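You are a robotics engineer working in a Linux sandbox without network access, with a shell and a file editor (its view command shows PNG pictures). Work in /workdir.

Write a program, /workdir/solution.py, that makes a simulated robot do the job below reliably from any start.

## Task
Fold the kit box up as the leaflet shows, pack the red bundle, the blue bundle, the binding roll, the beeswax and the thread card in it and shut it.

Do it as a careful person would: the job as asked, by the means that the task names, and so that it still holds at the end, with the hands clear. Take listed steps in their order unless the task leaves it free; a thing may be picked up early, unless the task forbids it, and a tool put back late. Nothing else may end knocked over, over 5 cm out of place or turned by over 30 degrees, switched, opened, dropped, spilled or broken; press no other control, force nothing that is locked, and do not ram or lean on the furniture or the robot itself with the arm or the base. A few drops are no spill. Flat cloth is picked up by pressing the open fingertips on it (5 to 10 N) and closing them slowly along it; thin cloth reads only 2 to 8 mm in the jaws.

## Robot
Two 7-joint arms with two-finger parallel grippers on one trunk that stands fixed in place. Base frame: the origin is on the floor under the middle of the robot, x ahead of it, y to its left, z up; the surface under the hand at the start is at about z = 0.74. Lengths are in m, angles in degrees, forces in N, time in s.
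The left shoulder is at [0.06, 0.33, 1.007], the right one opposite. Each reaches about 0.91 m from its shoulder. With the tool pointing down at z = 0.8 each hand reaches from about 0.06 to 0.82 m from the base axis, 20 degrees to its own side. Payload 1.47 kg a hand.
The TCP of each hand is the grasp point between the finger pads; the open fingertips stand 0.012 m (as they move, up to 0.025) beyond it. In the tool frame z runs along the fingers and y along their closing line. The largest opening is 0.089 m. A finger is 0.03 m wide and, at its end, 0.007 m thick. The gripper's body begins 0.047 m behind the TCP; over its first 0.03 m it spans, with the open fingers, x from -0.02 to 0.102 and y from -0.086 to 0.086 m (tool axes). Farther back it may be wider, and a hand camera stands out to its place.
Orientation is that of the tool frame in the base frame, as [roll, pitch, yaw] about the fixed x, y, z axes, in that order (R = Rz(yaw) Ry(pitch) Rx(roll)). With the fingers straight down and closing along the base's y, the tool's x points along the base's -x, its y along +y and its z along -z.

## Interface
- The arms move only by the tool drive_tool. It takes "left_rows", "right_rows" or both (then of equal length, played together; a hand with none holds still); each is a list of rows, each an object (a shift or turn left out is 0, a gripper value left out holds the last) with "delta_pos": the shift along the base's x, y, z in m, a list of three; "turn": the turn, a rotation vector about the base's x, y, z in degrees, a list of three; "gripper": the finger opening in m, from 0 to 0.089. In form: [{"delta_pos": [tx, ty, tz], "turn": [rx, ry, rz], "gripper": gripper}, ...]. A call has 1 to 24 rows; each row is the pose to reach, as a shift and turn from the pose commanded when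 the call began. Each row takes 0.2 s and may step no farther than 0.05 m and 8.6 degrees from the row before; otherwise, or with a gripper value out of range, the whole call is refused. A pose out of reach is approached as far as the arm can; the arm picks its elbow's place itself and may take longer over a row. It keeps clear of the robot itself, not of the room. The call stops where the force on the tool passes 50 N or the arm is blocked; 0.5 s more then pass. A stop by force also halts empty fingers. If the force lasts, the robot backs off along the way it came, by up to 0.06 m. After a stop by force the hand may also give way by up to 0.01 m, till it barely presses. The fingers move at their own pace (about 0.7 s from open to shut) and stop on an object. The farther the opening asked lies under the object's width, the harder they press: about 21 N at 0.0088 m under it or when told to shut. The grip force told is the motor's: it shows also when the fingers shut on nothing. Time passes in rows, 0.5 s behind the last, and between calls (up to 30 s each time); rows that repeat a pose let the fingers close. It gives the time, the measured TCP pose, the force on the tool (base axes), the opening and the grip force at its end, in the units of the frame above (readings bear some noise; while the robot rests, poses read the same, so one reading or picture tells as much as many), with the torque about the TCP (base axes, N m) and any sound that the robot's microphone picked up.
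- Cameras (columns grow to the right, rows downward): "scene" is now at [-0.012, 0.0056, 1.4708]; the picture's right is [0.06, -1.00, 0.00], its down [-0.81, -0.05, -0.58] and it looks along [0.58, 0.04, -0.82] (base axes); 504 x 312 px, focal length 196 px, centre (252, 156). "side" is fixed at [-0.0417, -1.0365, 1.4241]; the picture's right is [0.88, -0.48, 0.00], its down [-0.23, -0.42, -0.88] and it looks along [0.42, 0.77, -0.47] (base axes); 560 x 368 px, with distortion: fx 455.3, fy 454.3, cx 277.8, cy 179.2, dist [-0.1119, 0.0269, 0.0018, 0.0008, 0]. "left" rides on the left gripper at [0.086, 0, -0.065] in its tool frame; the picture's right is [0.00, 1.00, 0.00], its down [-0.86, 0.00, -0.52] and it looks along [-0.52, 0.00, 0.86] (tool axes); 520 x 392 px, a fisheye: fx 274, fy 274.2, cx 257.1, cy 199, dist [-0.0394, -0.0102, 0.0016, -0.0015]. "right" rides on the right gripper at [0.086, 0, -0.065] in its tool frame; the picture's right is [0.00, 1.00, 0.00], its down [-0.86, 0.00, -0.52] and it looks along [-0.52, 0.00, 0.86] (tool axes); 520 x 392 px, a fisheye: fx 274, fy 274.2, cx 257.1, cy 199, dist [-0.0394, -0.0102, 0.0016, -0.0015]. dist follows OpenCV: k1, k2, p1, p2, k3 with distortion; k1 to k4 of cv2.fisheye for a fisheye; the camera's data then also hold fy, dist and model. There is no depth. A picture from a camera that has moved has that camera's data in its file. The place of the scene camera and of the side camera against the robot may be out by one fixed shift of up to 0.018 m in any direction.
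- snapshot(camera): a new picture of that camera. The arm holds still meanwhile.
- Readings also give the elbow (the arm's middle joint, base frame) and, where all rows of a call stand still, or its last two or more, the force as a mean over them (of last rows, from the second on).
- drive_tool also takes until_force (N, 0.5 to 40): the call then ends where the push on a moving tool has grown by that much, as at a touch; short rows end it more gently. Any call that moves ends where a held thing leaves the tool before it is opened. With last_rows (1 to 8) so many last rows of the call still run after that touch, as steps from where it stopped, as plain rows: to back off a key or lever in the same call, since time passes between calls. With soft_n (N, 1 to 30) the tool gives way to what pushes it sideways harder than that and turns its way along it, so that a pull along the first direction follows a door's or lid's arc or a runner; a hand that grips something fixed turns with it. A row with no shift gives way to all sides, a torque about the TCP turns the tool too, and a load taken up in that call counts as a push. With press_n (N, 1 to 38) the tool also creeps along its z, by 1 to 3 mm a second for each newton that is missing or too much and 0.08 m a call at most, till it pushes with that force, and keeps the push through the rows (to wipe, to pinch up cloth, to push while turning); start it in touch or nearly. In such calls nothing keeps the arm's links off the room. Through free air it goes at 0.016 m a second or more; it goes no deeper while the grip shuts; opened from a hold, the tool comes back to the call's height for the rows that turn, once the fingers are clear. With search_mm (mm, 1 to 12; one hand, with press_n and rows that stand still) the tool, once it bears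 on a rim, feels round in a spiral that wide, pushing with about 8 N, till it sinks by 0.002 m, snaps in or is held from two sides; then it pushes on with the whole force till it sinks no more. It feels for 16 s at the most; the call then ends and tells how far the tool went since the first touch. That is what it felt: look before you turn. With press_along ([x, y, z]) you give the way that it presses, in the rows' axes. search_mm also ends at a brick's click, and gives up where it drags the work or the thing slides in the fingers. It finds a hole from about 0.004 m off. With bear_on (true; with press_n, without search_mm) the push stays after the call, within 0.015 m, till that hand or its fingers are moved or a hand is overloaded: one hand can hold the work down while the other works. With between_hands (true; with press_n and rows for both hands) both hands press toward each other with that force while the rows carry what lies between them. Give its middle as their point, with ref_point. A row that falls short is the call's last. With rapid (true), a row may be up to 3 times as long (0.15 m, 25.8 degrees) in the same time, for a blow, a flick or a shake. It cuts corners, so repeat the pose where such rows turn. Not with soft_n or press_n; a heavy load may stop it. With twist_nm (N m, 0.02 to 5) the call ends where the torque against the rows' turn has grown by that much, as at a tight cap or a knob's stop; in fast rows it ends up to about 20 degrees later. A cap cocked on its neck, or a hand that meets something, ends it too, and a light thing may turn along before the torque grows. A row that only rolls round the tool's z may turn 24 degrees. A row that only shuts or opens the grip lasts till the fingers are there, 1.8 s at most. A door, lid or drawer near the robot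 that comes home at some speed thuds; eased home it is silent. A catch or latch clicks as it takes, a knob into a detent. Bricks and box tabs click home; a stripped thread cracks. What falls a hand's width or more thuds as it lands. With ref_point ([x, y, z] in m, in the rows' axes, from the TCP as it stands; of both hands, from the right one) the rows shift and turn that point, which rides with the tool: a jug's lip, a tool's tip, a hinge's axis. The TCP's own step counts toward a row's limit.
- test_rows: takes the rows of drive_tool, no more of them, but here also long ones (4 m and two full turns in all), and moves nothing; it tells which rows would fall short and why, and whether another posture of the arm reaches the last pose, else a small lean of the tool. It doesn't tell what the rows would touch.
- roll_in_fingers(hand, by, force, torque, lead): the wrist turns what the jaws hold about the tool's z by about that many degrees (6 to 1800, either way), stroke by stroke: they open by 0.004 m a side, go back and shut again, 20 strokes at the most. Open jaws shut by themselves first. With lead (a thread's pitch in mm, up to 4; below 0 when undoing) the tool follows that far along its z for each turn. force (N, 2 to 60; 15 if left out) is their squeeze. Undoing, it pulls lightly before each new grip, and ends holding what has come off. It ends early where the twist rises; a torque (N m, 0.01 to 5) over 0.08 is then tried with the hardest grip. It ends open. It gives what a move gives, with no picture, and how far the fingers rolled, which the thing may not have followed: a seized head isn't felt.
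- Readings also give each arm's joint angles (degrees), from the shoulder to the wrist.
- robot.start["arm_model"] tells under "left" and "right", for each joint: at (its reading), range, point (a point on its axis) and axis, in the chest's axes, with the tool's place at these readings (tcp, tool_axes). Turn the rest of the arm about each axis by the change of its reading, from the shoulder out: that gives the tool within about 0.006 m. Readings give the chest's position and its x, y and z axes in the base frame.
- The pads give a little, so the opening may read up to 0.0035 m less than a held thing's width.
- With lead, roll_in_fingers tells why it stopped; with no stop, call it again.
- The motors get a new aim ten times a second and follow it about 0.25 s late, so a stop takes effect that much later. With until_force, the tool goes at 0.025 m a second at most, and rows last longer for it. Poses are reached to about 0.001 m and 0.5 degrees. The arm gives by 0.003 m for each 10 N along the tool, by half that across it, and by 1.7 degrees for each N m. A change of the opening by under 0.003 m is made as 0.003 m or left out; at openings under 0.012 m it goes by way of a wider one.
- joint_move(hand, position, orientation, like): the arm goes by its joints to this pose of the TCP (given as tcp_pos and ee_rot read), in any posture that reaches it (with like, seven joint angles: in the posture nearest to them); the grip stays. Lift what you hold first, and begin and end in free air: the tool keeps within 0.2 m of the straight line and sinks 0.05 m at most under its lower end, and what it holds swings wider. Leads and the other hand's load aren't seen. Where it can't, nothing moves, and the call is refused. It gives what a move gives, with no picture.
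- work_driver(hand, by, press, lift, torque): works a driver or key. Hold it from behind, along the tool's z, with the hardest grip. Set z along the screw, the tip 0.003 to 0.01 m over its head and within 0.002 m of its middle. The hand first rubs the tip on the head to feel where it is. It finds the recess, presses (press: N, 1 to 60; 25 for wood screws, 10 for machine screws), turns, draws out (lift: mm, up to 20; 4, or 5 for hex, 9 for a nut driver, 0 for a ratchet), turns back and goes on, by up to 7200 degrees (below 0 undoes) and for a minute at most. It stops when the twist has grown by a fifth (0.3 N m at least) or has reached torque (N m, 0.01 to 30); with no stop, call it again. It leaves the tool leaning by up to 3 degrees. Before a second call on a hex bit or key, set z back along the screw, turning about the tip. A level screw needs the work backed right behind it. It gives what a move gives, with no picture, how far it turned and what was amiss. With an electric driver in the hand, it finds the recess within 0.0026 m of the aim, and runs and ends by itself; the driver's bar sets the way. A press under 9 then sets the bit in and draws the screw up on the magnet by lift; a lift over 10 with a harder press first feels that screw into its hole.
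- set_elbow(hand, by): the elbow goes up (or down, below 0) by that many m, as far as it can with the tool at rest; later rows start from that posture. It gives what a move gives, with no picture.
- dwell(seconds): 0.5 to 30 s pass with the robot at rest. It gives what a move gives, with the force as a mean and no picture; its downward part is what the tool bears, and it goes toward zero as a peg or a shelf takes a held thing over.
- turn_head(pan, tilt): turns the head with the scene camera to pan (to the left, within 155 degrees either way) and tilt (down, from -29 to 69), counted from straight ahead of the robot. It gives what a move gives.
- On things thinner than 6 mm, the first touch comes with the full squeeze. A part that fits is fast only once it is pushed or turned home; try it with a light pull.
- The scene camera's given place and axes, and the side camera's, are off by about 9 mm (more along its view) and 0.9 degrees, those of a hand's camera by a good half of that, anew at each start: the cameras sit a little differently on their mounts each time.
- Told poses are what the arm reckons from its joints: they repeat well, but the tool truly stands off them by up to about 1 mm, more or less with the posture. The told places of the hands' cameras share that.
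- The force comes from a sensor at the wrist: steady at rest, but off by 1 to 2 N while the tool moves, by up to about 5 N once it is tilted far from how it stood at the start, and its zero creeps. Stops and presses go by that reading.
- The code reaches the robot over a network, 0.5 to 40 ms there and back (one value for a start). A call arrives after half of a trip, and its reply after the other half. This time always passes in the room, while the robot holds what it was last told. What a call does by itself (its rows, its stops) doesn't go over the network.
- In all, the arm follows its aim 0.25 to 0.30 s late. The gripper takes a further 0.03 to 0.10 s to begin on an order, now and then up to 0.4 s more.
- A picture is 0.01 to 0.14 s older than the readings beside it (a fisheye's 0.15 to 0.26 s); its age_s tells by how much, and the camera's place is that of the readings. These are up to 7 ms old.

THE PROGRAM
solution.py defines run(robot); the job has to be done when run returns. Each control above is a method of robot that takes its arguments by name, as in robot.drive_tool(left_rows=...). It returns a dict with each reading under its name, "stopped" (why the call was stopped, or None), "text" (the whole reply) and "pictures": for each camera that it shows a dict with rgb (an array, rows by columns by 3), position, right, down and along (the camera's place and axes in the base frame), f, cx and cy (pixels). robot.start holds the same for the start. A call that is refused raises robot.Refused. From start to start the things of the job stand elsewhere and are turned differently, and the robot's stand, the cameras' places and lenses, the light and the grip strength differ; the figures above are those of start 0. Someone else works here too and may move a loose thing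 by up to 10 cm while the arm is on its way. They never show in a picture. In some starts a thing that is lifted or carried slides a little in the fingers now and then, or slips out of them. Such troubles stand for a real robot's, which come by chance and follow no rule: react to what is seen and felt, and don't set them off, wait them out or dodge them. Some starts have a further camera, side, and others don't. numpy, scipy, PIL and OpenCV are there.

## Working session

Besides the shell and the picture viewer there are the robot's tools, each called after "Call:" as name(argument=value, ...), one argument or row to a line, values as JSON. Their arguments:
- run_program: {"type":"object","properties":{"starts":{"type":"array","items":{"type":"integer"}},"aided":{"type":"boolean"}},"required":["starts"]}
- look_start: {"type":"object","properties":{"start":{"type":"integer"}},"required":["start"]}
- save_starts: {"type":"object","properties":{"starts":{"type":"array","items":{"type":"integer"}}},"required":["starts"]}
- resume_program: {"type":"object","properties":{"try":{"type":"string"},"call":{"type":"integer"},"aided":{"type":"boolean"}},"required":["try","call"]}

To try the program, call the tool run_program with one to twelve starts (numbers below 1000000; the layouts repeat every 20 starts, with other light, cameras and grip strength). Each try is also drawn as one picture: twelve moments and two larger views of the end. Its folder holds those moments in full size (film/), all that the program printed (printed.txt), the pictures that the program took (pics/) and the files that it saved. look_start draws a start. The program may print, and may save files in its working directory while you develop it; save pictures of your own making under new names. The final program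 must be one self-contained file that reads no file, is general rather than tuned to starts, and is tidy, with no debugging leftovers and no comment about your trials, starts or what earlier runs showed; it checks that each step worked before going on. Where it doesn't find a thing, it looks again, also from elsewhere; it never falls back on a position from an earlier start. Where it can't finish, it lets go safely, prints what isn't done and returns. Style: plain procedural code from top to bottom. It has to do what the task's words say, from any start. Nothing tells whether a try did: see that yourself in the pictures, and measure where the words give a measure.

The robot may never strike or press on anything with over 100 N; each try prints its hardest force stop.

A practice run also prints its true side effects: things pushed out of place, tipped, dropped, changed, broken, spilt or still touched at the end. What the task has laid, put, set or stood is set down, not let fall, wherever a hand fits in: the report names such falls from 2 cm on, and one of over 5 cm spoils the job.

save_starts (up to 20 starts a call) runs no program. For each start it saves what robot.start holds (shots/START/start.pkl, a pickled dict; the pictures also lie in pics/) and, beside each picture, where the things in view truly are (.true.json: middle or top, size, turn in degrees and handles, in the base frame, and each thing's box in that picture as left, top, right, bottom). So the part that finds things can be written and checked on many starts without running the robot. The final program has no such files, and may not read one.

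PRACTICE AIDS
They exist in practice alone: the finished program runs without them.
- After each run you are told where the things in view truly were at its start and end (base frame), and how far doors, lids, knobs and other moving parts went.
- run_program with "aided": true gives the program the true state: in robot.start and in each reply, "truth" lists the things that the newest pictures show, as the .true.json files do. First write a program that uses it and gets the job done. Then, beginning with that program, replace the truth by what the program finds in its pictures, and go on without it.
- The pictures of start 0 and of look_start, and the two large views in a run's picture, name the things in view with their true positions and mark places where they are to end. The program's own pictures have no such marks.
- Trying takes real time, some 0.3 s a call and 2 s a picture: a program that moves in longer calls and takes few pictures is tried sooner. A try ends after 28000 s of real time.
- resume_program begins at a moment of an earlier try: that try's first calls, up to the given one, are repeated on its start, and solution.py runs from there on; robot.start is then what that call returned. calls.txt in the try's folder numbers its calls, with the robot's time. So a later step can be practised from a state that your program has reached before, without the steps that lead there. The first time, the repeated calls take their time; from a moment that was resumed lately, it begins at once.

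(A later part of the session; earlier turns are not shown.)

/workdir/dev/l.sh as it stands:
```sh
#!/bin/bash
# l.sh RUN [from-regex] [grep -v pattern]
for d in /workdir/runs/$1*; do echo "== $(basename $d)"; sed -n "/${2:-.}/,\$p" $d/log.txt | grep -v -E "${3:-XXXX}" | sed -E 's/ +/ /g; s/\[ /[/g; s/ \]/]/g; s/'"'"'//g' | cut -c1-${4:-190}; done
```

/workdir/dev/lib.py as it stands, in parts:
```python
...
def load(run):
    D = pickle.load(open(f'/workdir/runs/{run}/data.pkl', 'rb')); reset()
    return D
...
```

```bash
cd /workdir && cat dev/src/20_see.py
```

```text
# ---------------------------------------------------------------- pictures
UNSEEN, OTHER, MAT, CARD, WHITE, RED, BLUE, YELLOW, ORANGE, PURPLE = range(10)
BLOOM = 0.5                     # pixels by which bright card spreads over the darker mat
MAT_TINT = vec(-0.26, 0.23)     # log(red / green) and log(blue / green) of the table's mat


def as_view(hand, shot):
    """A hand camera's picture with its pixels sorted by colour; the mat serves as the white balance."""
    rgb = cv2.GaussianBlur(shot["rgb"].astype(np.float32), (0, 0), 0.7) + 4
    tint = np.log(rgb[..., ::2] / rgb[..., 1:2])
    mat = (tint[..., 0] < -0.12) & (tint[..., 1] > 0.1) & (rgb[..., 2] > 60)
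    if mat.mean() > 0.04:
        rig.balance[hand] = np.median(tint[mat], axis=0) - MAT_TINT, np.median(rgb[mat][:, 1])
    cast, level = rig.balance[hand]
    red, blue = np.moveaxis(tint - cast, 2, 0)
    light = rgb.max(axis=2) / level
    rows, columns = np.indices(light.shape)
    rules = {
        UNSEEN: (light < 0.3) | (rows > 335) | (np.hypot(rows - shot["cy"], columns - shot["cx"]) > 0.93 * shot["f"]),
        RED: (red > 0.55) & (abs(blue) < 0.3 * red),
        PURPLE: (red > 0.08) & (blue > 0.35),
        BLUE: (red < -0.1) & (blue > -red) & (blue > np.interp(light, (0.9, 1.4, 1.9), (0.45, 0.33, 0.22))) & (light > 0.75),
        MAT: (red < -0.05) & (blue > 0.03) & (blue - red > 0.14),
        WHITE: (abs(red) < 0.13) & (abs(blue) < 0.17) & (light > 1.25),
        YELLOW: (red > -0.17) & (blue < -0.3) & (blue < -4.2 * red),
        ORANGE: (red > 0.12) & (blue < -0.52) & (light > 1.15),
        CARD: (red > 0.085) & (blue < -0.17),
    }
    return SimpleNamespace(hand=hand, shot=shot, warmth=rgb[..., 0] - rgb[..., 2], green=rgb[..., 1],
                           colour=np.select(list(rules.values()), list(rules), OTHER).astype(np.uint8))


def look(*hands):
    """Let the arms come to rest and take a picture with each of these hands."""
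    wait(0.6)
    for hand in hands:
        rig.goal[hand] = measured(hand)
    return [as_view(hand, dev_shot(hand)) for hand in hands]


def camera_frame(view):
    """The camera's place and axes, corrected for how it truly sits on its mount."""
    axes = np.c_[view.shot["right"], view.shot["down"], view.shot["along"]]
    mount = rig.mount[view.hand]
    return view.shot["position"] + axes @ mount[:3], axes @ turned(mount[3:])


def project(view, points):
    """The pixels at which a fisheye picture shows these points."""
    place, axes = camera_frame(view)
    local = (points - place) @ axes
    aside = np.hypot(local[..., 0], local[..., 1]) + 1e-9
    angle = np.minimum(np.arctan2(aside, local[..., 2]), 1.4)
    stretch = angle * np.polyval(np.r_[view.shot["dist"][::-1], 1], angle ** 2) / aside
    return local[..., :2] * stretch[..., None] * (view.shot["f"], view.shot["fy"]) + (view.shot["cx"], view.shot["cy"])


def sample(image, pixels, order=0):
    return map_coordinates(image, [pixels[..., 1], pixels[..., 0]], order=order)


def grid(low, high, step):
    return np.stack(np.meshgrid(*(np.arange(a, b, step) for a, b in zip(low, high)), indexing="ij"), axis=-1)


def from_above(view, places, height):
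    """The colours that the picture shows at these places of a level plane."""
    return sample(view.colour, project(view, np.dstack([places, np.full(places.shape[:2], table.top + height)])))


def rated(colours, ratings, otherwise):
    """A number for each colour; what is unseen counts for nothing."""
    values = np.full(PURPLE + 1, otherwise, np.float32)
    values[[UNSEEN, *ratings]] = [0, *ratings.values()]
    return values[colours]


def spun(points, degrees):
    return points @ turned([0, 0, degrees])[:2, :2].T


def rectangle(length, width):
    return vec((1, 1), (-1, 1), (-1, -1), (1, -1)) * (length / 2, width / 2)


def best_match(places, layers, turns, margin):
    """Where and how turned a shape best covers high ratings and has low ones round it.

    Each layer is a map of ratings over `places` and the shape's polygons. Returns the score, the place and the turn.
    """
    step = places[1, 0, 0] - places[0, 0, 0]
    best = -np.inf, None, None
    for turn in turns:
        scores = 0
        for ratings, polygons in layers:
            half = math.ceil((max(np.linalg.norm(p, axis=1).max() for p in polygons) + margin) / step) + 1
            fine = np.zeros((6 * half + 3,) * 2, np.uint8)
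            for polygon in polygons:
                cv2.fillPoly(fine, [np.round((spun(polygon, turn)[:, ::-1] / step + half) * 48 + 16).astype(np.int32)], 1, shift=4)
            ring = (cv2.distanceTransform(1 - fine, cv2.DIST_L2, 3) < 3 * margin / step) & (fine == 0)
            stencil = 9 * cv2.resize(fine / fine.sum() - ring / ring.sum(), (2 * half + 1,) * 2, interpolation=cv2.INTER_AREA)
            scores = scores + cv2.filter2D(ratings, -1, stencil, borderType=cv2.BORDER_CONSTANT)
        peak = np.unravel_index(scores.argmax(), scores.shape)
        if scores[peak] > best[0]:
            best = float(scores[peak]), places[peak], float(turn)
    return best


# ---------------------------------------------------------------- the table, the leaflet and the loose things
LEAFLET = vec(0.193, 0.42, 0.265)   # depth, width and height of its sloping stand

# The outlines have the direction in which the fingers close as their x; `period` is the turn after which they look the same.
THINGS = {
    "red bundle": SimpleNamespace(colour=RED, outline=rectangle(0.048, 0.09), height=0.018, period=180, patterned=True),
    "blue bundle": SimpleNamespace(colour=BLUE, outline=rectangle(0.048, 0.09), height=0.018, period=180, patterned=True),
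    "binding roll": SimpleNamespace(colour=YELLOW, outline=0.0242 * toward(np.arange(7.5, 360, 15)).T, height=0.02, period=15, patterned=False),
    "beeswax": SimpleNamespace(colour=ORANGE, outline=0.025 * toward(np.arange(30, 360, 60)).T, height=0.018, period=60, patterned=True),
    "thread card": SimpleNamespace(colour=PURPLE, outline=rectangle(0.044, 0.056), height=0.016, period=180, patterned=True),
}


def find_table(views):
    """Measure where the mat ends on all four sides."""
    places = grid((0.1, -1.0), (1.2, 1.1), 0.004)
    seen = np.array([from_above(view, places, 0) for view in views])
    votes = rated(seen, {MAT: 1, YELLOW: 0, WHITE: 0, CARD: -0.1}, -1).sum(axis=0).clip(-1, 1)
    xs, ys = places[:, 0, 0], places[0, :, 1]
    tally = np.cumsum(votes[:, abs(ys - 0.07) < 0.55].sum(axis=1))
    table.edge, table.back = xs[tally[xs < 0.7].argmin()], xs[tally.argmax()]
    tally = np.cumsum(votes[abs(xs - table.edge - 0.17) < 0.13].sum(axis=0))
    table.right, table.left = ys[tally[ys < 0].argmin()], ys[tally.argmax()]


def find_leaflet(views):
    """Measure where the leaflet stands, by the line on which it meets the mat."""
    places = grid((table.edge + 0.2, -0.6), (table.edge + 0.9, 0.7), 0.005)
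    seen = np.array([from_above(view, places, 0) for view in views])
    ratings = np.where((seen == MAT).any(axis=0), -1, (seen == WHITE).any(axis=0)).astype(np.float32)
    foot = rectangle(0.08, LEAFLET[1]) + (0.04, 0)
    score, place, turn = best_match(places, [(ratings, [foot])], np.arange(-30, 31, 2), 0.02)
    if score > 0.35:
        table.leaflet = SimpleNamespace(place=place + toward(turn) * LEAFLET[0] / 2, turn=turn)


def spot(view, name, low, high, tumbled=False):
    """Look for a thing within a rectangle of the table, lying flat or else on edge. Returns the match's score, its place and its turn."""
    thing = THINGS[name]
    outline, height, period = thing.outline, thing.height * 0.7, thing.period
    if tumbled:
        outline, height, period = rectangle(thing.height, 1.8 * outline[:, 1].max()), 0.042, 180

    def match(places, turns):
        colours = from_above(view, places, height)
        step = places[1, 0, 0] - places[0, 0, 0]
        disc = cv2.getStructuringElement(cv2.MORPH_ELLIPSE, (2 * round(0.014 / step) + 1,) * 2)
        own = (colours == thing.colour) & ((places > (table.edge + 0.05 * tumbled, table.right)) & (places < (table.back, table.left))).all(axis=2)
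        if thing.patterned:
            near = cv2.dilate(own.astype(np.uint8), disc)
            own = (cv2.erode(near, disc) > 0) | (near > 0) & (colours == WHITE)
        ratings = np.where(own, 1, rated(colours, {}, -1))
        return best_match(places, [(ratings, [outline])], turns, 0.007)
    _, place, turn = match(grid(low, high, 0.004), np.arange(0, period, 15))
    return match(grid(place - 0.07, place + 0.07, 0.001), turn + np.arange(-16, 17, 2) * (period > 15))


def find_thing(views, name, low, high, sure=1.0):
    """Note where and how a thing lies, if one of the pictures shows it within this rectangle. Returns whether one does."""
    thing = THINGS[name]
    low, high = np.maximum(low, (table.edge, table.right)), np.minimum(high, (table.back, table.left))
    for tumbled in (False, True)[:1 + thing.fell]:
        score, place, turn = max((spot(view, name, low, high, tumbled) for view in views), key=lambda match: match[0])
        dev_spot(name, score, place, turn, sure, tumbled)
        if score > sure - 0.3 * tumbled:
            thing.place, thing.turn, thing.tumbled = place, turn, tumbled
            return True
    return False


# ---------------------------------------------------------------- the blank, panel by panel

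def panel(parent, out, crease, corners, symmetric=False):
    """A panel that hangs on `parent` by a crease that far along `out`; lengths are given in mm."""
    corners = vec(*corners) / 1000
    if symmetric:
        corners = np.r_[corners, corners[::-1] * (-1, 1)]
    points, runs = [], []
    for a, b in zip(corners, np.roll(corners, -1, axis=0)):
        count = math.ceil(np.linalg.norm(b - a) / 0.006)
        points += [a + (b - a) * (k + 0.5) / count for k in range(count)]
        runs += [(b - a) / np.linalg.norm(b - a)] * count
    rim = np.concatenate([np.linspace(a, b, 6)[:-1] for a, b in zip(corners, np.roll(corners, -1, axis=0))])
    return SimpleNamespace(parent=parent, out=vec(*out, 0), crease=crease / 1000, rim=rim, points=vec(*points), runs=vec(*runs))


BOARD = 0.003           # thickness of the card
SIDES = {1: "far", -1: "near"}
FRONT = ("front wall", "wall top", "inner wall")
PANELS = {
    "floor": panel(None, (0, 0), 0, [(91.5, -96.6), (91.5, 96.6)], True),
    "front wall": panel("floor", (0, 1), 96.6, [(93.5, 96.6), (93.5, 144.6)], True),
    "wall top": panel("front wall", (0, 1), 144.6, [(89.3, 144.6), (89.3, 151.3)], True),
    "inner wall": panel("wall top", (0, 1), 151.3, [(89.3, 151.3), (87, 198), (67, 198), (66, 200.8), (35, 200.8), (34, 198)], True),
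    "back wall": panel("floor", (0, -1), 96.6, [(91.5, -96.6), (91.5, -144.6)], True),
    "lid": panel("back wall", (0, -1), 144.6, [(87, -144.6), (87, -327.6)], True),
    "flap": panel("lid", (0, -1), 327.6, [(81.5, -327.6), (71, -366)], True),
}
for sign, word in SIDES.items():
    for part, hangs_on, way_out, distance, shape in (
            ("side", "floor", (sign, 0), 91.5, [(91.5, -94.5), (140, -94.5), (140, 94.5), (91.5, 94.5)]),
            ("front ear", word + " side", (0, 1), 93.2, [(95.8, 93.2), (138, 93.2), (138, 135), (127.5, 153.6), (95.8, 153.6)]),
            ("back ear", word + " side", (0, -1), 93.2, [(94.5, -93.2), (137.5, -93.2), (137, -130), (127, -148.5), (94.5, -148.5)]),
            ("wing", "lid", (sign, 0), 87, [(87, -150), (98.5, -154), (109, -164), (118, -177.5), (126, -192), (126, -305), (87, -320)])):
        PANELS[f"{word} {part}"] = panel(hangs_on, way_out, distance, [(sign * u, v) for u, v in shape])


def panel_frames():
    """For each panel the matrix and the shift that take a point of the flat blank to where it is now."""
    level = np.eye(3)
    level[:2, :2] = box_axes()
    frames = {"floor": (level, np.r_[box.middle, table.top + BOARD / 2])}
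    for name, part in list(PANELS.items())[1:]:
        axes, origin = frames[part.parent]
        bend, crease = turned(np.cross(part.out, UP) * box.folds[name]), part.out * part.crease
        frames[name] = axes @ bend, origin + axes @ (crease - bend @ crease)
    return frames


def placed(frame, flat, face=0.0):
    return flat @ frame[0][:, :2].T + frame[0][:, 2] * face * BOARD / 2 + frame[1]


def outline_points(view):
    """The points of the panels' edges that should stand out against the table in this picture.

    Returns their panels' numbers, their places on the flat blank, their pixels and their outward normals.
    """
    frames = panel_frames()
    covered = np.zeros(view.colour.shape, np.uint8)
    found = []
    for number, (name, part) in enumerate(PANELS.items()):
        for face in (-1, 1):
            cv2.fillPoly(covered, [np.round(16 * project(view, placed(frames[name], part.rim, face))).astype(np.int32)], 1, shift=4)
        lower, upper = (project(view, placed(frames[name], part.points, face)) for face in (-1, 1))
        along = project(view, placed(frames[name], part.points + 0.001 * part.runs, 1)) - upper
        for normal in (along[:, ::-1] * (1, -1), along[:, ::-1] * (-1, 1)):
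            normal = normal / (np.linalg.norm(normal, axis=1, keepdims=True) + 1e-9)
            face = np.sign(((upper - lower) * normal).sum(axis=1, keepdims=True))
            found.append(np.c_[np.full(len(face), number), part.points, face * BOARD / 2, np.where(face > 0, upper, lower), normal])
    found = np.concatenate(found)
    pixels, normals = found[:, 4:6], found[:, 6:]
    found = found[(sample(view.colour, pixels + 4 * normals) != UNSEEN) & (sample(view.colour, pixels - 4 * normals) != UNSEEN)
                  & (sum(sample(covered, pixels + gap * normals) for gap in (2.5, 5)) == 0)]
    return found[:, 0].astype(int), found[:, 1:4], found[:, 4:6], found[:, 6:]


def nearest_edges(view, pixels, normals, reach):
    """How far along each normal the picture changes from card to mat or tape; NaN where it doesn't within reach."""
    offsets = np.arange(-reach - 3, reach + 3.1, 0.25)
    line = pixels[:, None] + offsets[:, None] * normals[:, None]
    warmth, green, colour = sample(view.warmth, line, 1), sample(view.green, line, 1), sample(view.colour, line)
    to_mat = (warmth[:, 8:-16] - warmth[:, 16:-8]) * (colour[:, 24:] == MAT)
    to_tape = (green[:, 16:-8] - green[:, 8:-16]) * (colour[:, 24:] == YELLOW)
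    step = (to_mat + 2 * to_tape) * np.isin(colour[:, :-24], (CARD, ORANGE))
    best = np.arange(len(step)), step.argmax(axis=1)
    return np.where(step[best] > 12, offsets[12:-12][best[1]] - BLOOM * np.sign(to_mat[best] - to_tape[best]), np.nan)


def fit_box(views, loose=(), calibrate=False):
    """Fit the box's place, the angles of the `loose` folds and, if asked, the cameras' mounts to the outline in the pictures.

    Returns whether the pictures bear the result out.
    """
    def take(change):
        values = start + change * doubt
        box.middle, box.turn = values[:2], values[2]
        box.folds.update(zip(loose, values[3:]))
        if calibrate:
            rig.mount = dict(zip(HANDS, values[-12:].reshape(2, 6)))

    def misses(change):
        take(change)
        axes, origins = map(np.array, zip(*panel_frames().values()))
        return np.concatenate([((project(view, np.einsum("nij,nj->ni", axes[number], flat) + origins[number]) - pixels) * normals).sum(axis=1)
                               for view, number, flat, pixels, normals in matches] + [change])
    start = np.r_[box.middle, box.turn, [box.folds[name] for name in loose], np.ravel([rig.mount[hand] for hand in HANDS] * calibrate)]
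    doubt = np.r_[0.004, 0.004, 1.5, [8.0] * len(loose), ([0.003] * 3 + [0.4] * 3) * 2 * calibrate]
    change = np.zeros(len(start))
    for reach in (20, 12, 6, 3):
        matches = []
        for view in views:
            number, flat, pixels, normals = outline_points(view)
            offset = nearest_edges(view, pixels, normals, reach)
            kept = np.isfinite(offset)
            matches.append((view, number[kept], flat[kept], (pixels + offset[:, None] * normals)[kept], normals[kept]))
        change = least_squares(misses, change, loss="soft_l1", f_scale=0.7, max_nfev=12).x
        take(change)
    right, wrong = outline_agreement(views)
    dev_fit(misses(change), right, wrong, loose)
    if right >= 20 and wrong <= 0.12 * right:
        return True
    take(0.0)
    return False


def outline_agreement(views):
    """At how many points the pictures bear the box's outline out, and at how many they show the mat within it."""
    right = wrong = 0
    for view in views:
        _, _, pixels, normals = outline_points(view)
        inside, outside = (sample(view.colour, pixels + gap * normals) for gap in (-3, 3))
        right += np.sum(np.isin(inside, (CARD, ORANGE)) & np.isin(outside, (MAT, YELLOW)))
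        wrong += np.sum(inside == MAT)
    return right, wrong


def guess_folds(views):
    """Take that one of the guesses at the folds with which the outline agrees best."""
    def agreement(guess):
        box.folds.update(guess)
        return np.subtract(*outline_agreement(views))
    box.folds.update(max(box.guesses, key=agreement, default={}))


def search_box(views, turns):
    """Search the whole table for the box, folded as it is now and turned from where it was by one of `turns`."""
    places = grid((0.1, -0.7), (1.0, 0.8), 0.006)
    frames = panel_frames()
    layers = []
    for view in views:
        eye = camera_frame(view)[0]
        rims = [placed(frames[name], part.rim) - eye for name, part in PANELS.items()]
        shadows = [eye[:2] + rim[:, :2] * ((table.top - eye[2]) / np.minimum(rim[:, 2:], -0.1)) - box.middle for rim in rims]
        layers.append((rated(from_above(view, places, 0), {CARD: 1, MAT: -1}, 0), shadows))
    _, box.middle, turn = best_match(places, layers, turns, 0.02)
    box.turn = wrap(box.turn + turn)
```

```bash
cd /workdir && cat dev/src/80_dev.py; dev/l.sh 070_start304 '^16 ' 'XXXX' 220 | head -70
```

```text
import pickle, copy, traceback, time as _time
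np.set_printoptions(precision=4, suppress=True, linewidth=200)
TRUTH = {}; NOW = {}; DATA = []; MARKS = []; FITS = []; LAST = {}
def dev_name(n):
    n = n[8:].replace('lid flap', 'flap').replace('lid wing', 'wing')
    far, near = ('left', 'right') if getattr(box, 'mirror', 1) > 0 else ('right', 'left')
    return n.replace(far, 'far').replace(near, 'near')
def dev_truth(reply):
    now = {t['name']: t for t in reply.get('truth') or []}
    n = 'kit box leaflet'
    if n in now and n in TRUTH and abs(np.subtract(now[n]['centre'], TRUTH[n]['centre'])).max() > 0.0015: print('   !! LEAFLET', rig.reading['time'], TRUTH[n]['centre'], now[n]['centre'])
    TRUTH.update(now); return now
DEV_LIMIT = [3000]
def dev_log(tag, hand):
    if rig.reading['time'] > DEV_LIMIT[0]: raise RuntimeError('too long')
    p = measured(hand); A = box_axes(); f = force(hand)
    print(f"   {tag} t={rig.reading['time']} {hand[0]}", np.round(np.r_[A.T @ (p[:2] - box.middle), p[2] - table.top] * 1000, 1), 'F', np.round(np.r_[A.T @ f[:2], f[2]], 1), rig.reading[hand + '_gripper_width'], dev_sound())
def dev_sound():
    return ' '.join(l for l in rig.reading['text'].split('\n') if any(w in l for w in ('sound', 'click', 'thud', 'heard')))
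def dev_changed():
    out = {}
    for n, v in TRUTH.items():
        if 'now' in v and n.startswith('kit') and abs(v['now'] - LAST.get(n, 0)) > 1.0: LAST[n] = out[dev_name(n)] = v['now']
    return out or ''
def dev_angles(*cams):
    if 'truth' not in rig.robot.start and not TRUTH or not DEV_ANGLES: return
    for c in cams or ('scene',): dev_truth(rig.robot.snapshot(camera=c))
    e = in_box(vec(*TRUTH['kit box']['centre'][:2])) * 1000 if 'kit box' in TRUTH else np.zeros(2)
    print('      true', dev_changed(), f'BOX {np.round(e)}' if abs(e).max() > 3 else '')
DEV_ANGLES = True
def dev_why(why):
    if 'as much as was asked' not in why:
        print('   !!', rig.reading['time'], why[:100], [l[:300] for l in rig.reading['text'].split('\n') if 'out of reach' in l])
def dev_lies(name):
    t = TRUTH.get(name)
    if t: print('   lies off slot', np.round((in_box(vec(*t['centre'][:2])) - SLOTS[name][:2]) * 1000, 1), round(t['centre'][2], 3))
JOINTS = []
def dev_joints(): JOINTS.append((rig.reading['time'], MARKS[-1]['k'], *(np.r_[rig.reading[h + '_joint angles'], rig.reading[h + '_elbow'], rig.reading[h + '_tcp_pos']] for h in HANDS)))
def dev_elbow(hand, before):
    p = measured(hand) - rig.goal[hand]
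    if abs(before[2]) > 50 or abs(rig.reading[hand + '_joint angles'][2]) > 20 or np.linalg.norm(p[:3]) > 0.003 or rig.reading['stopped']: print('   elbow', rig.reading['time'], hand, np.round(before[:3]), '->', np.round(rig.reading[hand + '_joint angles'][:3]), np.round(p[:3] * 1000, 1), rig.reading['stopped'] or '')
def dev_print(*a): print(*a)
def dev_refused(r): print('   !! refused', rig.reading['time'], str(r)[:200])
def dev_state():
    return copy.deepcopy(dict(box=vars(box), table=vars(table), rig={k: v for k, v in vars(rig).items() if k not in ('robot', 'reading')}, things={n: (t.place, t.turn, t.packed, t.fell, t.tumbled, t.tries, t.top) for n, t in THINGS.items()}))
def dev_restore(s):
    vars(box).update(s['box'])
    if 'hidden' in s['box'] and 'wall top' in box.hidden:
        box.settled = box.hidden | {'front wall', 'far side', 'near side'}; box.folds.update(dict.fromkeys(('front wall', 'far side', 'near side'), 89.5))
    vars(table).update(s['table']); table.back = s['table'].get('back', (table.edge or 0) + 0.68); vars(rig).update(s['rig'])
    for n, t in THINGS.items(): t.place, t.turn, t.packed, t.fell, t.tumbled, t.tries, t.top = (*s['things'][n], False, False, 0, 0.021)[:7]
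def dev_shot(hand):
    r = rig.robot.snapshot(camera=hand); dev_truth(r)
    DATA.append(dict(hand=hand, view=r['pictures'][hand], truth=r.get('truth'), time=rig.reading['time'], state=dev_state(), step=MARKS[-1]['step'] if MARKS else ''))
    return r['pictures'][hand]
def dev_fit(m, right, wrong, loose):
    FITS.append((len(m), float(np.median(abs(m)))))
    b = TRUTH.get('kit box'); e = ''
    if b: e = f"err {np.round((box.middle - b['centre'][:2]) * 1000, 1)} {wrap(box.turn - b['yaw'], 180):.1f}"
    if hasattr(rig, 'robot'): print(f"   fit#{len(DATA) - 1} {right}/{wrong} {FITS[-1][1]:.2f}px at {np.round(box.middle, 3)} {box.turn:.1f} {e}", dev_folds(loose), dev_changed())
def dev_folds(loose):
    true = {dev_name(n): v['now'] for n, v in TRUTH.items() if 'now' in v and n.startswith('kit')}
    return ' '.join(f"{''.join(w[0] for w in n.split())}={box.folds[n]:.0f}({true.get(n, 999):.0f})" for n in loose)
def dev_spot(name, score, place, turn, sure, tumbled=False):
    if sure == 1.45 and not (score > sure and np.linalg.norm(place - THINGS[name].place) > 0.01): return
    t = TRUTH.get(name); e = ''
    if t: e = f"err {np.round((place - t['centre'][:2]) * 1000, 1)} {wrap(turn - t['yaw'], min(90, THINGS[name].period / (2 if name == 'beeswax' else 1))):.0f}" + (f" tilt {t['tilt']} z {t['centre'][2]}" if t.get('tilt') or t['centre'][2] > 0.756 else '')
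    if hasattr(rig, 'robot'): print(f"   spot#{len(DATA) - 1} {name}{' TUMBLED' * tumbled} {score:.2f} {np.round(place, 3)} {e}", '' if score > sure - 0.3 * tumbled else 'NO')
def dev_run(robot, first=0, last=99, state=None):
    begin(robot)
    if state: dev_restore(pickle.loads(bytes.fromhex(state)))
    t0 = _time.time()
    import sys; out = sys.stdout; sys.stdout = open('log.txt', 'w')
    try:
        for k, (what, step) in list(enumerate(STEPS))[first:last + 1]:
            MARKS.append(dict(k=k, step=what, time=rig.reading['time'], state=dev_state()))
            print(f"{k} {what} t={rig.reading['time']} real={_time.time() - t0:.0f}")
            if not carry_out(what, step): break
    except Exception:
        print('\n'.join(l[:150] for l in traceback.format_exc().split('\n')[-12:] if '^^' not in l and '~~' not in l))
    finally:
        MARKS.append(dict(k=-1, step='end', time=rig.reading['time'], state=dev_state()))
        print('end', rig.reading['time'], f'real={_time.time() - t0:.0f}')
        pickle.dump(dict(data=DATA, truth=TRUTH, marks=MARKS, joints=JOINTS), open('data.pkl', 'wb'))
        sys.stdout.close(); sys.stdout = out
DEV_TROUBLES = [4]
def dev_trouble():
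    print('      at', [f'{f.name}:{f.lineno}' for f in traceback.extract_tb(__import__('sys').exc_info()[2])][1:], rig.reading['time'])
    DEV_TROUBLES[0] -= 1
    if DEV_TROUBLES[0] < 0: raise RuntimeError('enough')
== 070_start304
16 shutting the lid t=1282.0 real=2160
 fit#143 293/5 0.53px at [0.441 0.087] 0.5 err [-0.7 0.8] -0.5 
 grip t=1297.5 r [-0.2 -329. 13.8] F [-0.1 -3. 1.2] 0.0032 
 raise t=1313.3 r [-0.3 -86.5 242.2] F [1.5 -0.7 0.5] 0.0032 
 true {flap: 32.4, back wall: 83.6} 
 lowered t=1316.3 r [-0.4 -223.7 201.4] F [-0.5 -2.5 3.2] 0.0029 
 true {flap: 67.4, lid: 4.1} 
 fit#147 933/1 0.51px at [0.442 0.087] 0.4 err [0.4 1.4] -0.6 bw=31(33) l=1(-1) f=61(60) fw=86(86) nw=90(91) {flap: 60.4, lid: -0.9, back wall: 32.8}
 fit#149 408/6 0.51px at [0.443 0.088] -0.0 err [0.8 2.2] -1.0 
 pinned t=1347.5 l [1.6 90.9 37.2] F [-2.1 1.8 8.1] 0.0 
shutting the lid: the fingers slid off the front wall
 at [shut_lid:1439, bring_over_by_edge:1408] 1348.5
 fit#153 316/0 0.71px at [0.442 0.079] -0.1 err [0.3 1.5] -0.1 bw=31(32) l=-1(-1) 
 spot#153 blue bundle 1.55 [0.411 0.072] err [-2.7 -0.5] 0 
 spot#153 thread card 1.64 [0.485 0.122] err [-0.7 0.5] 0 
 spot#153 red bundle 1.53 [0.486 0.037] err [-1.7 0.5] 2 
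 spot#153 binding roll 1.61 [0.399 0.019] err [-2.7 0.5] 7 
 spot#153 beeswax 1.81 [0.397 0.131] err [-4.7 0.5] 2 
 fit#155 415/30 0.49px at [0.443 0.082] -0.5 err [0.9 4.6] -0.5 
 pinned t=1381.4 l [1.2 91.7 37.6] F [-2.4 1.1 8.] 0.0 
shutting the lid: the fingers slid off the front wall
 at [shut_lid:1439, bring_over_by_edge:1408] 1382.4
 fit#159 345/0 0.52px at [0.443 0.072] -0.6 err [0.1 1.3] -0.6 bw=30(32) l=0(-1) 
 spot#159 blue bundle 1.55 [0.412 0.066] err [-2.9 -0.7] -1 
 spot#159 thread card 1.66 [0.486 0.116] err [-0.9 1.3] 0 
 spot#159 red bundle 1.51 [0.487 0.03] err [-1.9 0.3] 1 
 spot#159 binding roll 1.55 [0.399 0.013] err [-3.9 0.3] -7 
 spot#159 beeswax 1.79 [0.399 0.125] err [-3.9 0.3] 3 
 fit#161 419/32 0.48px at [0.444 0.075] -1.0 err [1. 4.4] -1.0 
 pinned t=1415.9 l [1.2 91.1 36.8] F [-2.6 1.3 7.4] 0.0 
shutting the lid: the fingers slid off the front wall
 at [shut_lid:1439, bring_over_by_edge:1408] 1416.8
Traceback (most recent call last):
 File "solution.py", line 1701, in dev_run
 if not carry_out(what, step): break
 File "solution.py", line 1593, in carry_out
 dev_trouble()
 File "solution.py", line 1713, in dev_trouble
 if DEV_TROUBLES[0] < 0: raise RuntimeError(enough)
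RuntimeError: enough

end 1416.8 real=2372
```

```bash
cd /workdir && dev/l.sh 070_start304 '^6 ' 'XXXX' 200 | sed -n '1,/^8 /p' | head -80
```

```text
== 070_start304
6 the far wing t=626.8 real=1120
 fit#70 274/0 0.53px at [0.442 0.079] 2.4 err [-0.8 0.5] 0.4 
 preload t=650.5 r [134.6 -239.9 0.1] F [7.6 0.4 6.9] 0.0 
 preload t=651.7 r [133.2 -240.5 0.2] F [15.5 1.2 3.] 0.0 
 lifted t=653.8 r [125.7 -242.4 14.8] F [16.1 -0.2 -0.3] 0.0 
 pried t=656.1 r [107.4 -242.2 35.6] F [9.8 -2.2 6.6] 0.0 
 overfolded t=673.1 r [66.3 -239.1 15.9] F [1.5 0.2 4.8] 0.0 
 true {far wing: 145.8} BOX [-1. -5.]
 fit#74 707/0 0.51px at [0.443 0.081] 1.7 err [-0.2 1.5] -0.3 fw=88(86) {far wing: 86.2}
7 the near wing t=688.2 real=1230
 fit#76 225/7 0.52px at [0.444 0.08] 1.4 err [1.2 0.9] -0.6 
 !! 711.1 stopped in row 3 (right hand): the force on the tool passed its limit at 50 N (the readings are from []
 preload t=711.1 r [-133.8 -239.3 -0.1] F [-4.4 -0.9 8.1] 0.0 
 preload t=712.3 r [-123.8 -239.5 0.2] F [-4.5 -0.9 3.8] 0.0 
 preload t=713.4 r [-114.7 -239.1 0.1] F [-6.2 -0.9 4.7] 0.0 
the near wing: the finger missed the edge of the near wing
 at [<lambda>:1605, fold_wing:1213, fold_up:1197, pry_up:1158] 713.4
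 fit#80 285/6 0.59px at [0.463 0.08] 4.4 err [-0. 0.5] -0.6 fw=88(86) nw=43(0) 
 spot#80 red bundle 1.52 [0.415 0.408] err [-1. 1.] -2 
 spot#80 blue bundle 1.34 [0.38 0.617] err [-2. 3.] 0 
 spot#80 binding roll 1.65 [0.589 -0.364] err [-3. 0.] 6 
 spot#80 beeswax 1.68 [0.441 -0.365] err [-4. -2.] -2 
 spot#80 thread card 1.72 [0.656 -0.141] err [-6. 1.] 1 
 fit#84 701/0 0.51px at [0.463 0.08] 4.5 err [0.4 0.7] -0.5 fw=88(86) 
 spot#85 thread card 1.70 [0.662 -0.143] err [0.4 -1.3] 1 
 gripped t=763.6 r [180.5 -238.3 4.7] F [0.1 -0.2 -0.2] 0.0441 
 set t=772.7 r [203.4 -329.1 4.4] F [0.2 -0.1 0.1] 0.0441 
 elbow 782.0 right [-40. -2. 42.] -> [-22. -2. 24.] [0.4 -0.1 0.4] 
 fit#87 207/4 0.77px at [0.463 0.08] 4.7 err [0. 1.] -0.3 
 !! 791.3 stopped in row 6 (right hand): the held thing left the tool; the commanded pose is now the measured []
 !! 794.5 stopped in row 2 (right hand): the held thing left the tool; the commanded pose is now the measured []
 fit#89 265/1 0.76px at [0.44 0.086] -0.3 err [-0.8 0.8] -0.3 fw=89(86) 
 fit#91 227/5 0.52px at [0.442 0.085] -0.7 err [1.1 -0.1] -0.7 
 !! 819.2 stopped in row 3 (right hand): the force on the tool passed its limit at 50 N (the readings are from []
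 preload t=819.2 r [-134.6 -239.9 0.] F [-5.1 -1.7 10.6] 0.0 
 preload t=820.4 r [-124.9 -240.4 0.] F [-4.1 -0.8 4.2] 0.0 
 preload t=821.5 r [-117.5 -240.3 0.1] F [-6.5 -1. 5.3] 0.0 
the near wing: the finger missed the edge of the near wing
 at [<lambda>:1605, fold_wing:1213, fold_up:1197, pry_up:1158] 821.5
 fit#95 271/6 0.51px at [0.457 0.084] 2.5 err [-0.5 0.1] -0.5 fw=88(86) nw=45(-0) 
 spot#95 red bundle 1.54 [0.415 0.408] err [-1. 1.] -2 
 spot#95 blue bundle 1.38 [0.38 0.617] err [-2. 3.] 0 
 spot#95 binding roll 1.64 [0.589 -0.364] err [-3. 0.] 6 
 spot#95 beeswax 1.70 [0.441 -0.365] err [-4. -2.] -2 
 spot#95 thread card 1.72 [0.687 -0.234] err [-6. -2.] 0 
 fit#99 727/0 0.50px at [0.458 0.085] 2.7 err [-0.5 0.5] -0.3 fw=88(86) 
 fit#101 207/5 0.78px at [0.457 0.085] 2.9 err [-0.8 0.9] -0.1 
 !! 870.3 stopped in row 4 (right hand): the held thing left the tool; the commanded pose is now the measured []
 !! 873.0 stopped in row 2 (left hand): the held thing left the tool; the commanded pose is now the measured o []
 fit#103 273/1 0.73px at [0.44 0.084] 0.0 err [0.1 1.5] 0.0 fw=89(86) 
 fit#105 226/6 0.53px at [0.442 0.084] -0.2 err [1.7 0.7] -0.2 
 preload t=897.2 r [-130.6 -239.6 0.] F [-6.2 -0.2 10.3] 0.0 
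 preload t=898.4 r [-129.9 -239.5 -0.1] F [-13.9 1.7 13.9] 0.0 
 preload t=899.5 r [-127.3 -241.3 0.1] F [-11.2 1.1 1.5] 0.0 
 preload t=900.6 r [-125.8 -241.8 0.3] F [-14.3 0.7 3.1] 0.0 
 preload t=901.8 r [-125. -242.1 0.3] F [-15.6 -0.4 4.4] 0.0 
 lifted t=903.9 r [-125.4 -242.8 15.6] F [-14.6 -1.4 -1.] 0.0 
 pried t=906.3 r [-99.6 -240.2 38.1] F [0. 0.1 -0.3] 0.0 
 overfolded t=923.2 r [-63.8 -240.1 13.6] F [-1.5 -1.2 4.3] 0.0 
 true {near wing: 152.8} BOX [-3. -4.]
 fit#109 724/0 0.50px at [0.44 0.085] 0.7 err [0.3 0.9] -0.3 fw=88(86) nw=92(153) 
8 the flap t=938.0 real=1618
```

```bash
cd /workdir && python3 - <<'E'
import pickle, numpy as np
np.set_printoptions(precision=3, suppress=True, linewidth=220)
D=pickle.load(open('runs/070_start304/data.pkl','rb'))
for j in D['joints']:
    if 703<j[0]<714 or 812<j[0]<822 or 890<j[0]<902: print(j[0], 'R', np.round(j[3][:7],1), j[3][7:10], j[3][10:])
E
grep -n -E "^ *[0-9]+ +(70[5-9]|71[0-3])\." runs/070_start304/calls.txt | cut -c1-260
dev/l.sh 070_start316 '^7 ' 'spot' 200 | sed -n '1,/^8 /p' | head -50
```

```text
704.4 R [  6.6 -28.2  26.5 155.3  15.6  51.6 -71.3] [-0.039 -0.318  1.287] [ 0.318 -0.162  0.885]
705.8 R [  3.7  -8.4  32.7 163.   11.   24.8 -65.1] [ 0.059 -0.302  1.303] [ 0.309 -0.163  0.776]
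708.5 R [  2.5  -5.2  33.3 163.4   8.   21.4 -63. ] [ 0.076 -0.3    1.303] [ 0.309 -0.163  0.764]
709.4 R [  2.6  -5.3  33.3 163.4   8.1  21.4 -63. ] [ 0.075 -0.3    1.303] [ 0.308 -0.163  0.764]
710.1 R [  2.2  -4.8  33.1 163.    7.5  21.4 -63.1] [ 0.078 -0.301  1.303] [ 0.311 -0.163  0.764]
711.1 R [  1.6  -4.   32.9 162.2   6.2  21.5 -62.5] [ 0.083 -0.301  1.302] [ 0.316 -0.163  0.764]
712.3 R [  0.5  -2.3  32.4 160.3   3.6  22.2 -62. ] [ 0.092 -0.302  1.302] [ 0.327 -0.163  0.764]
713.4 R [ -0.3  -0.8  31.9 158.7   1.5  22.4 -61.2] [ 0.101 -0.302  1.301] [ 0.336 -0.162  0.764]
812.5 R [ -1.1 -32.4  36.7 155.8  23.8  53.8 -73.1] [-0.061 -0.296  1.277] [ 0.306 -0.153  0.884]
813.8 R [ -8.6 -11.2  49.4 163.   20.3  26.3 -67.8] [ 0.043 -0.287  1.301] [ 0.299 -0.154  0.777]
816.6 R [-11.   -7.3  51.1 163.5  16.   22.3 -64.7] [ 0.063 -0.289  1.302] [ 0.298 -0.154  0.764]
817.5 R [-11.   -7.3  51.1 163.5  16.   22.2 -64.7] [ 0.063 -0.289  1.302] [ 0.298 -0.153  0.764]
818.2 R [-11.5  -6.9  51.1 163.2  15.3  22.5 -64.5] [ 0.066 -0.289  1.302] [ 0.3   -0.154  0.764]
819.2 R [-12.5  -6.1  51.2 162.6  13.4  22.2 -63.5] [ 0.071 -0.29   1.302] [ 0.305 -0.153  0.764]
820.4 R [-14.5  -4.1  51.  161.    9.5  22.5 -62.1] [ 0.082 -0.293  1.302] [ 0.315 -0.154  0.764]
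821.5 R [-15.8  -2.5  50.7 159.8   6.3  22.6 -60.7] [ 0.091 -0.296  1.301] [ 0.322 -0.154  0.764]
891.7 R [ 25.   -7.5  11.5 163.4   4.1  24.5 -57.2] [ 0.067 -0.315  1.304] [ 0.301 -0.156  0.775]
894.4 R [ 24.7  -4.7  11.8 163.5   3.2  21.6 -56.5] [ 0.08  -0.309  1.303] [ 0.301 -0.155  0.764]
895.3 R [ 24.8  -4.7  11.8 163.6   3.2  21.6 -56.4] [ 0.08  -0.309  1.303] [ 0.301 -0.155  0.764]
896.1 R [ 24.6  -4.5  11.6 163.3   3.2  21.5 -56.9] [ 0.081 -0.309  1.303] [ 0.303 -0.155  0.764]
897.2 R [ 24.   -3.3  11.1 161.9   2.7  22.  -57.6] [ 0.087 -0.307  1.302] [ 0.31  -0.155  0.764]
898.4 R [ 23.8  -2.9  11.  161.3   3.1  22.7 -58.5] [ 0.089 -0.306  1.302] [ 0.311 -0.155  0.764]
899.5 R [ 23.6  -2.7  10.8 160.9   2.9  23.2 -58.6] [ 0.091 -0.306  1.302] [ 0.314 -0.157  0.764]
900.6 R [ 23.4  -2.4  10.6 160.5   3.   23.5 -58.9] [ 0.092 -0.306  1.302] [ 0.316 -0.158  0.764]
901.8 R [ 23.4  -2.3  10.5 160.3   3.1  23.8 -59.1] [ 0.093 -0.305  1.302] [ 0.317 -0.158  0.764]
473:473 705.8 s drive_tool
474:474 706.8 s dwell
475:475 708.5 s drive_tool
476:476 709.4 s drive_tool
477:477 710.1 s drive_tool
478:478 711.1 s drive_tool
479:479 712.3 s drive_tool
480:480 713.4 s drive_tool
== 070_start316
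7 the near wing t=486.1 real=949
 fit#53 212/1 1.24px at [0.405 0.087] 1.3 err [2.6 -0.8] -0.7 
 !! 509.3 stopped in row 3 (right hand): the force on the tool passed its limit at 50 N (the readings are from []
 preload t=509.3 r [-132.4 -239.6 -0.7] F [-6.2 -1.1 11.7] 0.0 
 preload t=510.4 r [-122. -239.9 -0.9] F [-4.3 -0.7 3.3] 0.0 
 preload t=511.6 r [-112.3 -240.4 -0.9] F [-5.4 -0.3 3.8] 0.0 
the near wing: the finger missed the edge of the near wing
 at [<lambda>:1605, fold_wing:1213, fold_up:1197, pry_up:1158] 511.6
 fit#57 354/3 0.77px at [0.421 0.089] 5.2 err [-0.6 0.5] -0.8 fw=89(88) nw=52(-0) 
 fit#61 844/3 0.76px at [0.423 0.088] 5.1 err [0.7 0.2] -0.9 fw=90(88) 
 fit#63 185/8 0.97px at [0.423 0.088] 5.0 err [0.7 -0.3] -1.0 
 !! 559.8 stopped in row 2 (left hand): the held thing left the tool; the commanded pose is now the measured o []
 fit#65 247/4 0.76px at [0.411 0.085] 0.6 err [0. -0.1] -0.4 fw=90(88) 
 fit#67 203/0 1.19px at [0.414 0.085] 0.6 err [2.7 -0.1] -0.4 
 !! 584.5 stopped in row 3 (right hand): the force on the tool passed its limit at 50 N (the readings are from []
 preload t=584.5 r [-135. -239. -1.] F [-4.2 -1.4 9.] 0.0 
 preload t=585.7 r [-123.5 -239.9 -0.8] F [-3.3 -0.8 3.3] 0.0 
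 preload t=586.8 r [-115.1 -240.2 -1.] F [-5.4 -1. 4.4] 0.0 
the near wing: the finger missed the edge of the near wing
 at [<lambda>:1605, fold_wing:1213, fold_up:1197, pry_up:1158] 586.8
 fit#71 313/8 0.91px at [0.43 0.085] 4.2 err [0. 0.9] -0.8 fw=90(88) nw=50(-0) 
 fit#75 813/3 0.75px at [0.431 0.084] 4.1 err [1.2 0.4] -0.9 fw=89(88) 
 fit#77 186/9 0.73px at [0.431 0.084] 3.9 err [1.3 0.] -1.1 
 !! 639.0 stopped in row 2 (left hand): the held thing left the tool; the commanded pose is now the measured o []
 fit#79 256/4 0.77px at [0.41 0.085] 0.1 err [0.3 -0.1] -0.9 fw=90(88) 
 fit#81 208/0 1.28px at [0.413 0.085] 0.1 err [3. 0.1] -0.9 
 preload t=663.8 r [-132. -239.3 -0.9] F [-7.8 0.1 10.6] 0.0 
 preload t=664.9 r [-131.6 -239.1 -0.9] F [-15.1 2.6 13.6] 0.0 
 preload t=666.1 r [-129.2 -241.2 -0.6] F [-11.1 1.8 0.8] 0.0 
 preload t=667.2 r [-127.6 -242.2 -0.6] F [-14.7 0.9 3.3] 0.0 
 lifted t=669.3 r [-124.6 -243.7 14.6] F [-15. -1.7 -0.7] 0.0 
 pried t=671.6 r [-99.2 -240.4 37.6] F [-0.6 -0.1 -0.4] 0.0 
 overfolded t=688.6 r [-63.8 -238.6 13.4] F [-0.9 -0.6 5.] 0.0 
 true {near wing: 149.4} BOX [-3. -4.]
 fit#85 862/2 0.76px at [0.409 0.086] 1.0 err [0.4 -0.1] -1.0 fw=90(88) nw=91(149) 
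8 the flap t=703.5 real=1323
```

```bash
cd /workdir && grep -l "passed its limit" runs/0[4-7]*/log.txt | while read f; do echo $f; awk '/^[0-9]+ /{s=$0} /passed its limit/{print "   ", substr(s,1,30), "|", substr($0,1,70)}' $f; done
```

```text
runs/040_start42/log.txt
    3 the near side t=125.3 real=2 |    !! 141.1 stopped in row 4 (right hand): the force on the tool passe
    3 the near side t=125.3 real=2 | <run_path>.Setback: the right hand stopped short (stopped in row 4 (ri
runs/042_start49/log.txt
    1 x t=145.3 real=0 |    !! 203.5 stopped in row 6 (right hand): the force on the tool passe
runs/053_start80/log.txt
    7 the near wing t=752.6 real=1 |    !! 773.0 stopped in row 1 (right hand): the force on the tool passe
    7 the near wing t=752.6 real=1 |    !! 849.9 stopped in row 1 (right hand): the force on the tool passe
    7 the near wing t=752.6 real=1 |    !! 851.8 stopped in row 3 (right hand): the force on the tool passe
runs/053_start94/log.txt
    15 shutting the lid t=1013.1 r |    !! 1178.2 stopped in row 16 (right hand): the force on the tool pas
    15 shutting the lid t=1013.1 r | shutting the lid: the right hand stopped short (stopped in row 16 (rig
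    15 shutting the lid t=1013.1 r |    !! 1265.0 stopped in row 16 (right hand): the force on the tool pas
    15 shutting the lid t=1013.1 r | shutting the lid: the right hand stopped short (stopped in row 16 (rig
runs/062_start83/log.txt
    12 packing the binding roll t= |    !! 1314.3 stopped in row 9 (right hand): the force on the tool pass
    12 packing the binding roll t= | packing the binding roll: the right hand stopped short (stopped in row
runs/066_start205/log.txt
    16 shutting the lid t=956.5 re |    !! 1118.6 stopped in row 10 (left hand): the force on the tool pass
    16 shutting the lid t=956.5 re |    !! 1186.4 stopped in row 10 (left hand): the force on the tool pass
    16 shutting the lid t=956.5 re |    !! 1257.2 stopped in row 10 (left hand): the force on the tool pass
    16 shutting the lid t=956.5 re |    !! 1326.7 stopped in row 10 (left hand): the force on the tool pass
    16 shutting the lid t=956.5 re |    !! 1397.9 stopped in row 10 (left hand): the force on the tool pass
    16 shutting the lid t=956.5 re |    !! 1468.7 stopped in row 10 (left hand): the force on the tool pass
    16 shutting the lid t=956.5 re |    !! 1540.2 stopped in row 10 (left hand): the force on the tool pass
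runs/066_start216/log.txt
    1 the far side t=33.4 real=57 |    !! 107.2 stopped in row 3 (right hand): the force on the tool passe
runs/070_start304/log.txt
    7 the near wing t=688.2 real=1 |    !! 711.1 stopped in row 3 (right hand): the force on the tool passe
    7 the near wing t=688.2 real=1 |    !! 819.2 stopped in row 3 (right hand): the force on the tool passe
runs/070_start316/log.txt
    7 the near wing t=486.1 real=9 |    !! 509.3 stopped in row 3 (right hand): the force on the tool passe
    7 the near wing t=486.1 real=9 |    !! 584.5 stopped in row 3 (right hand): the force on the tool passe
```

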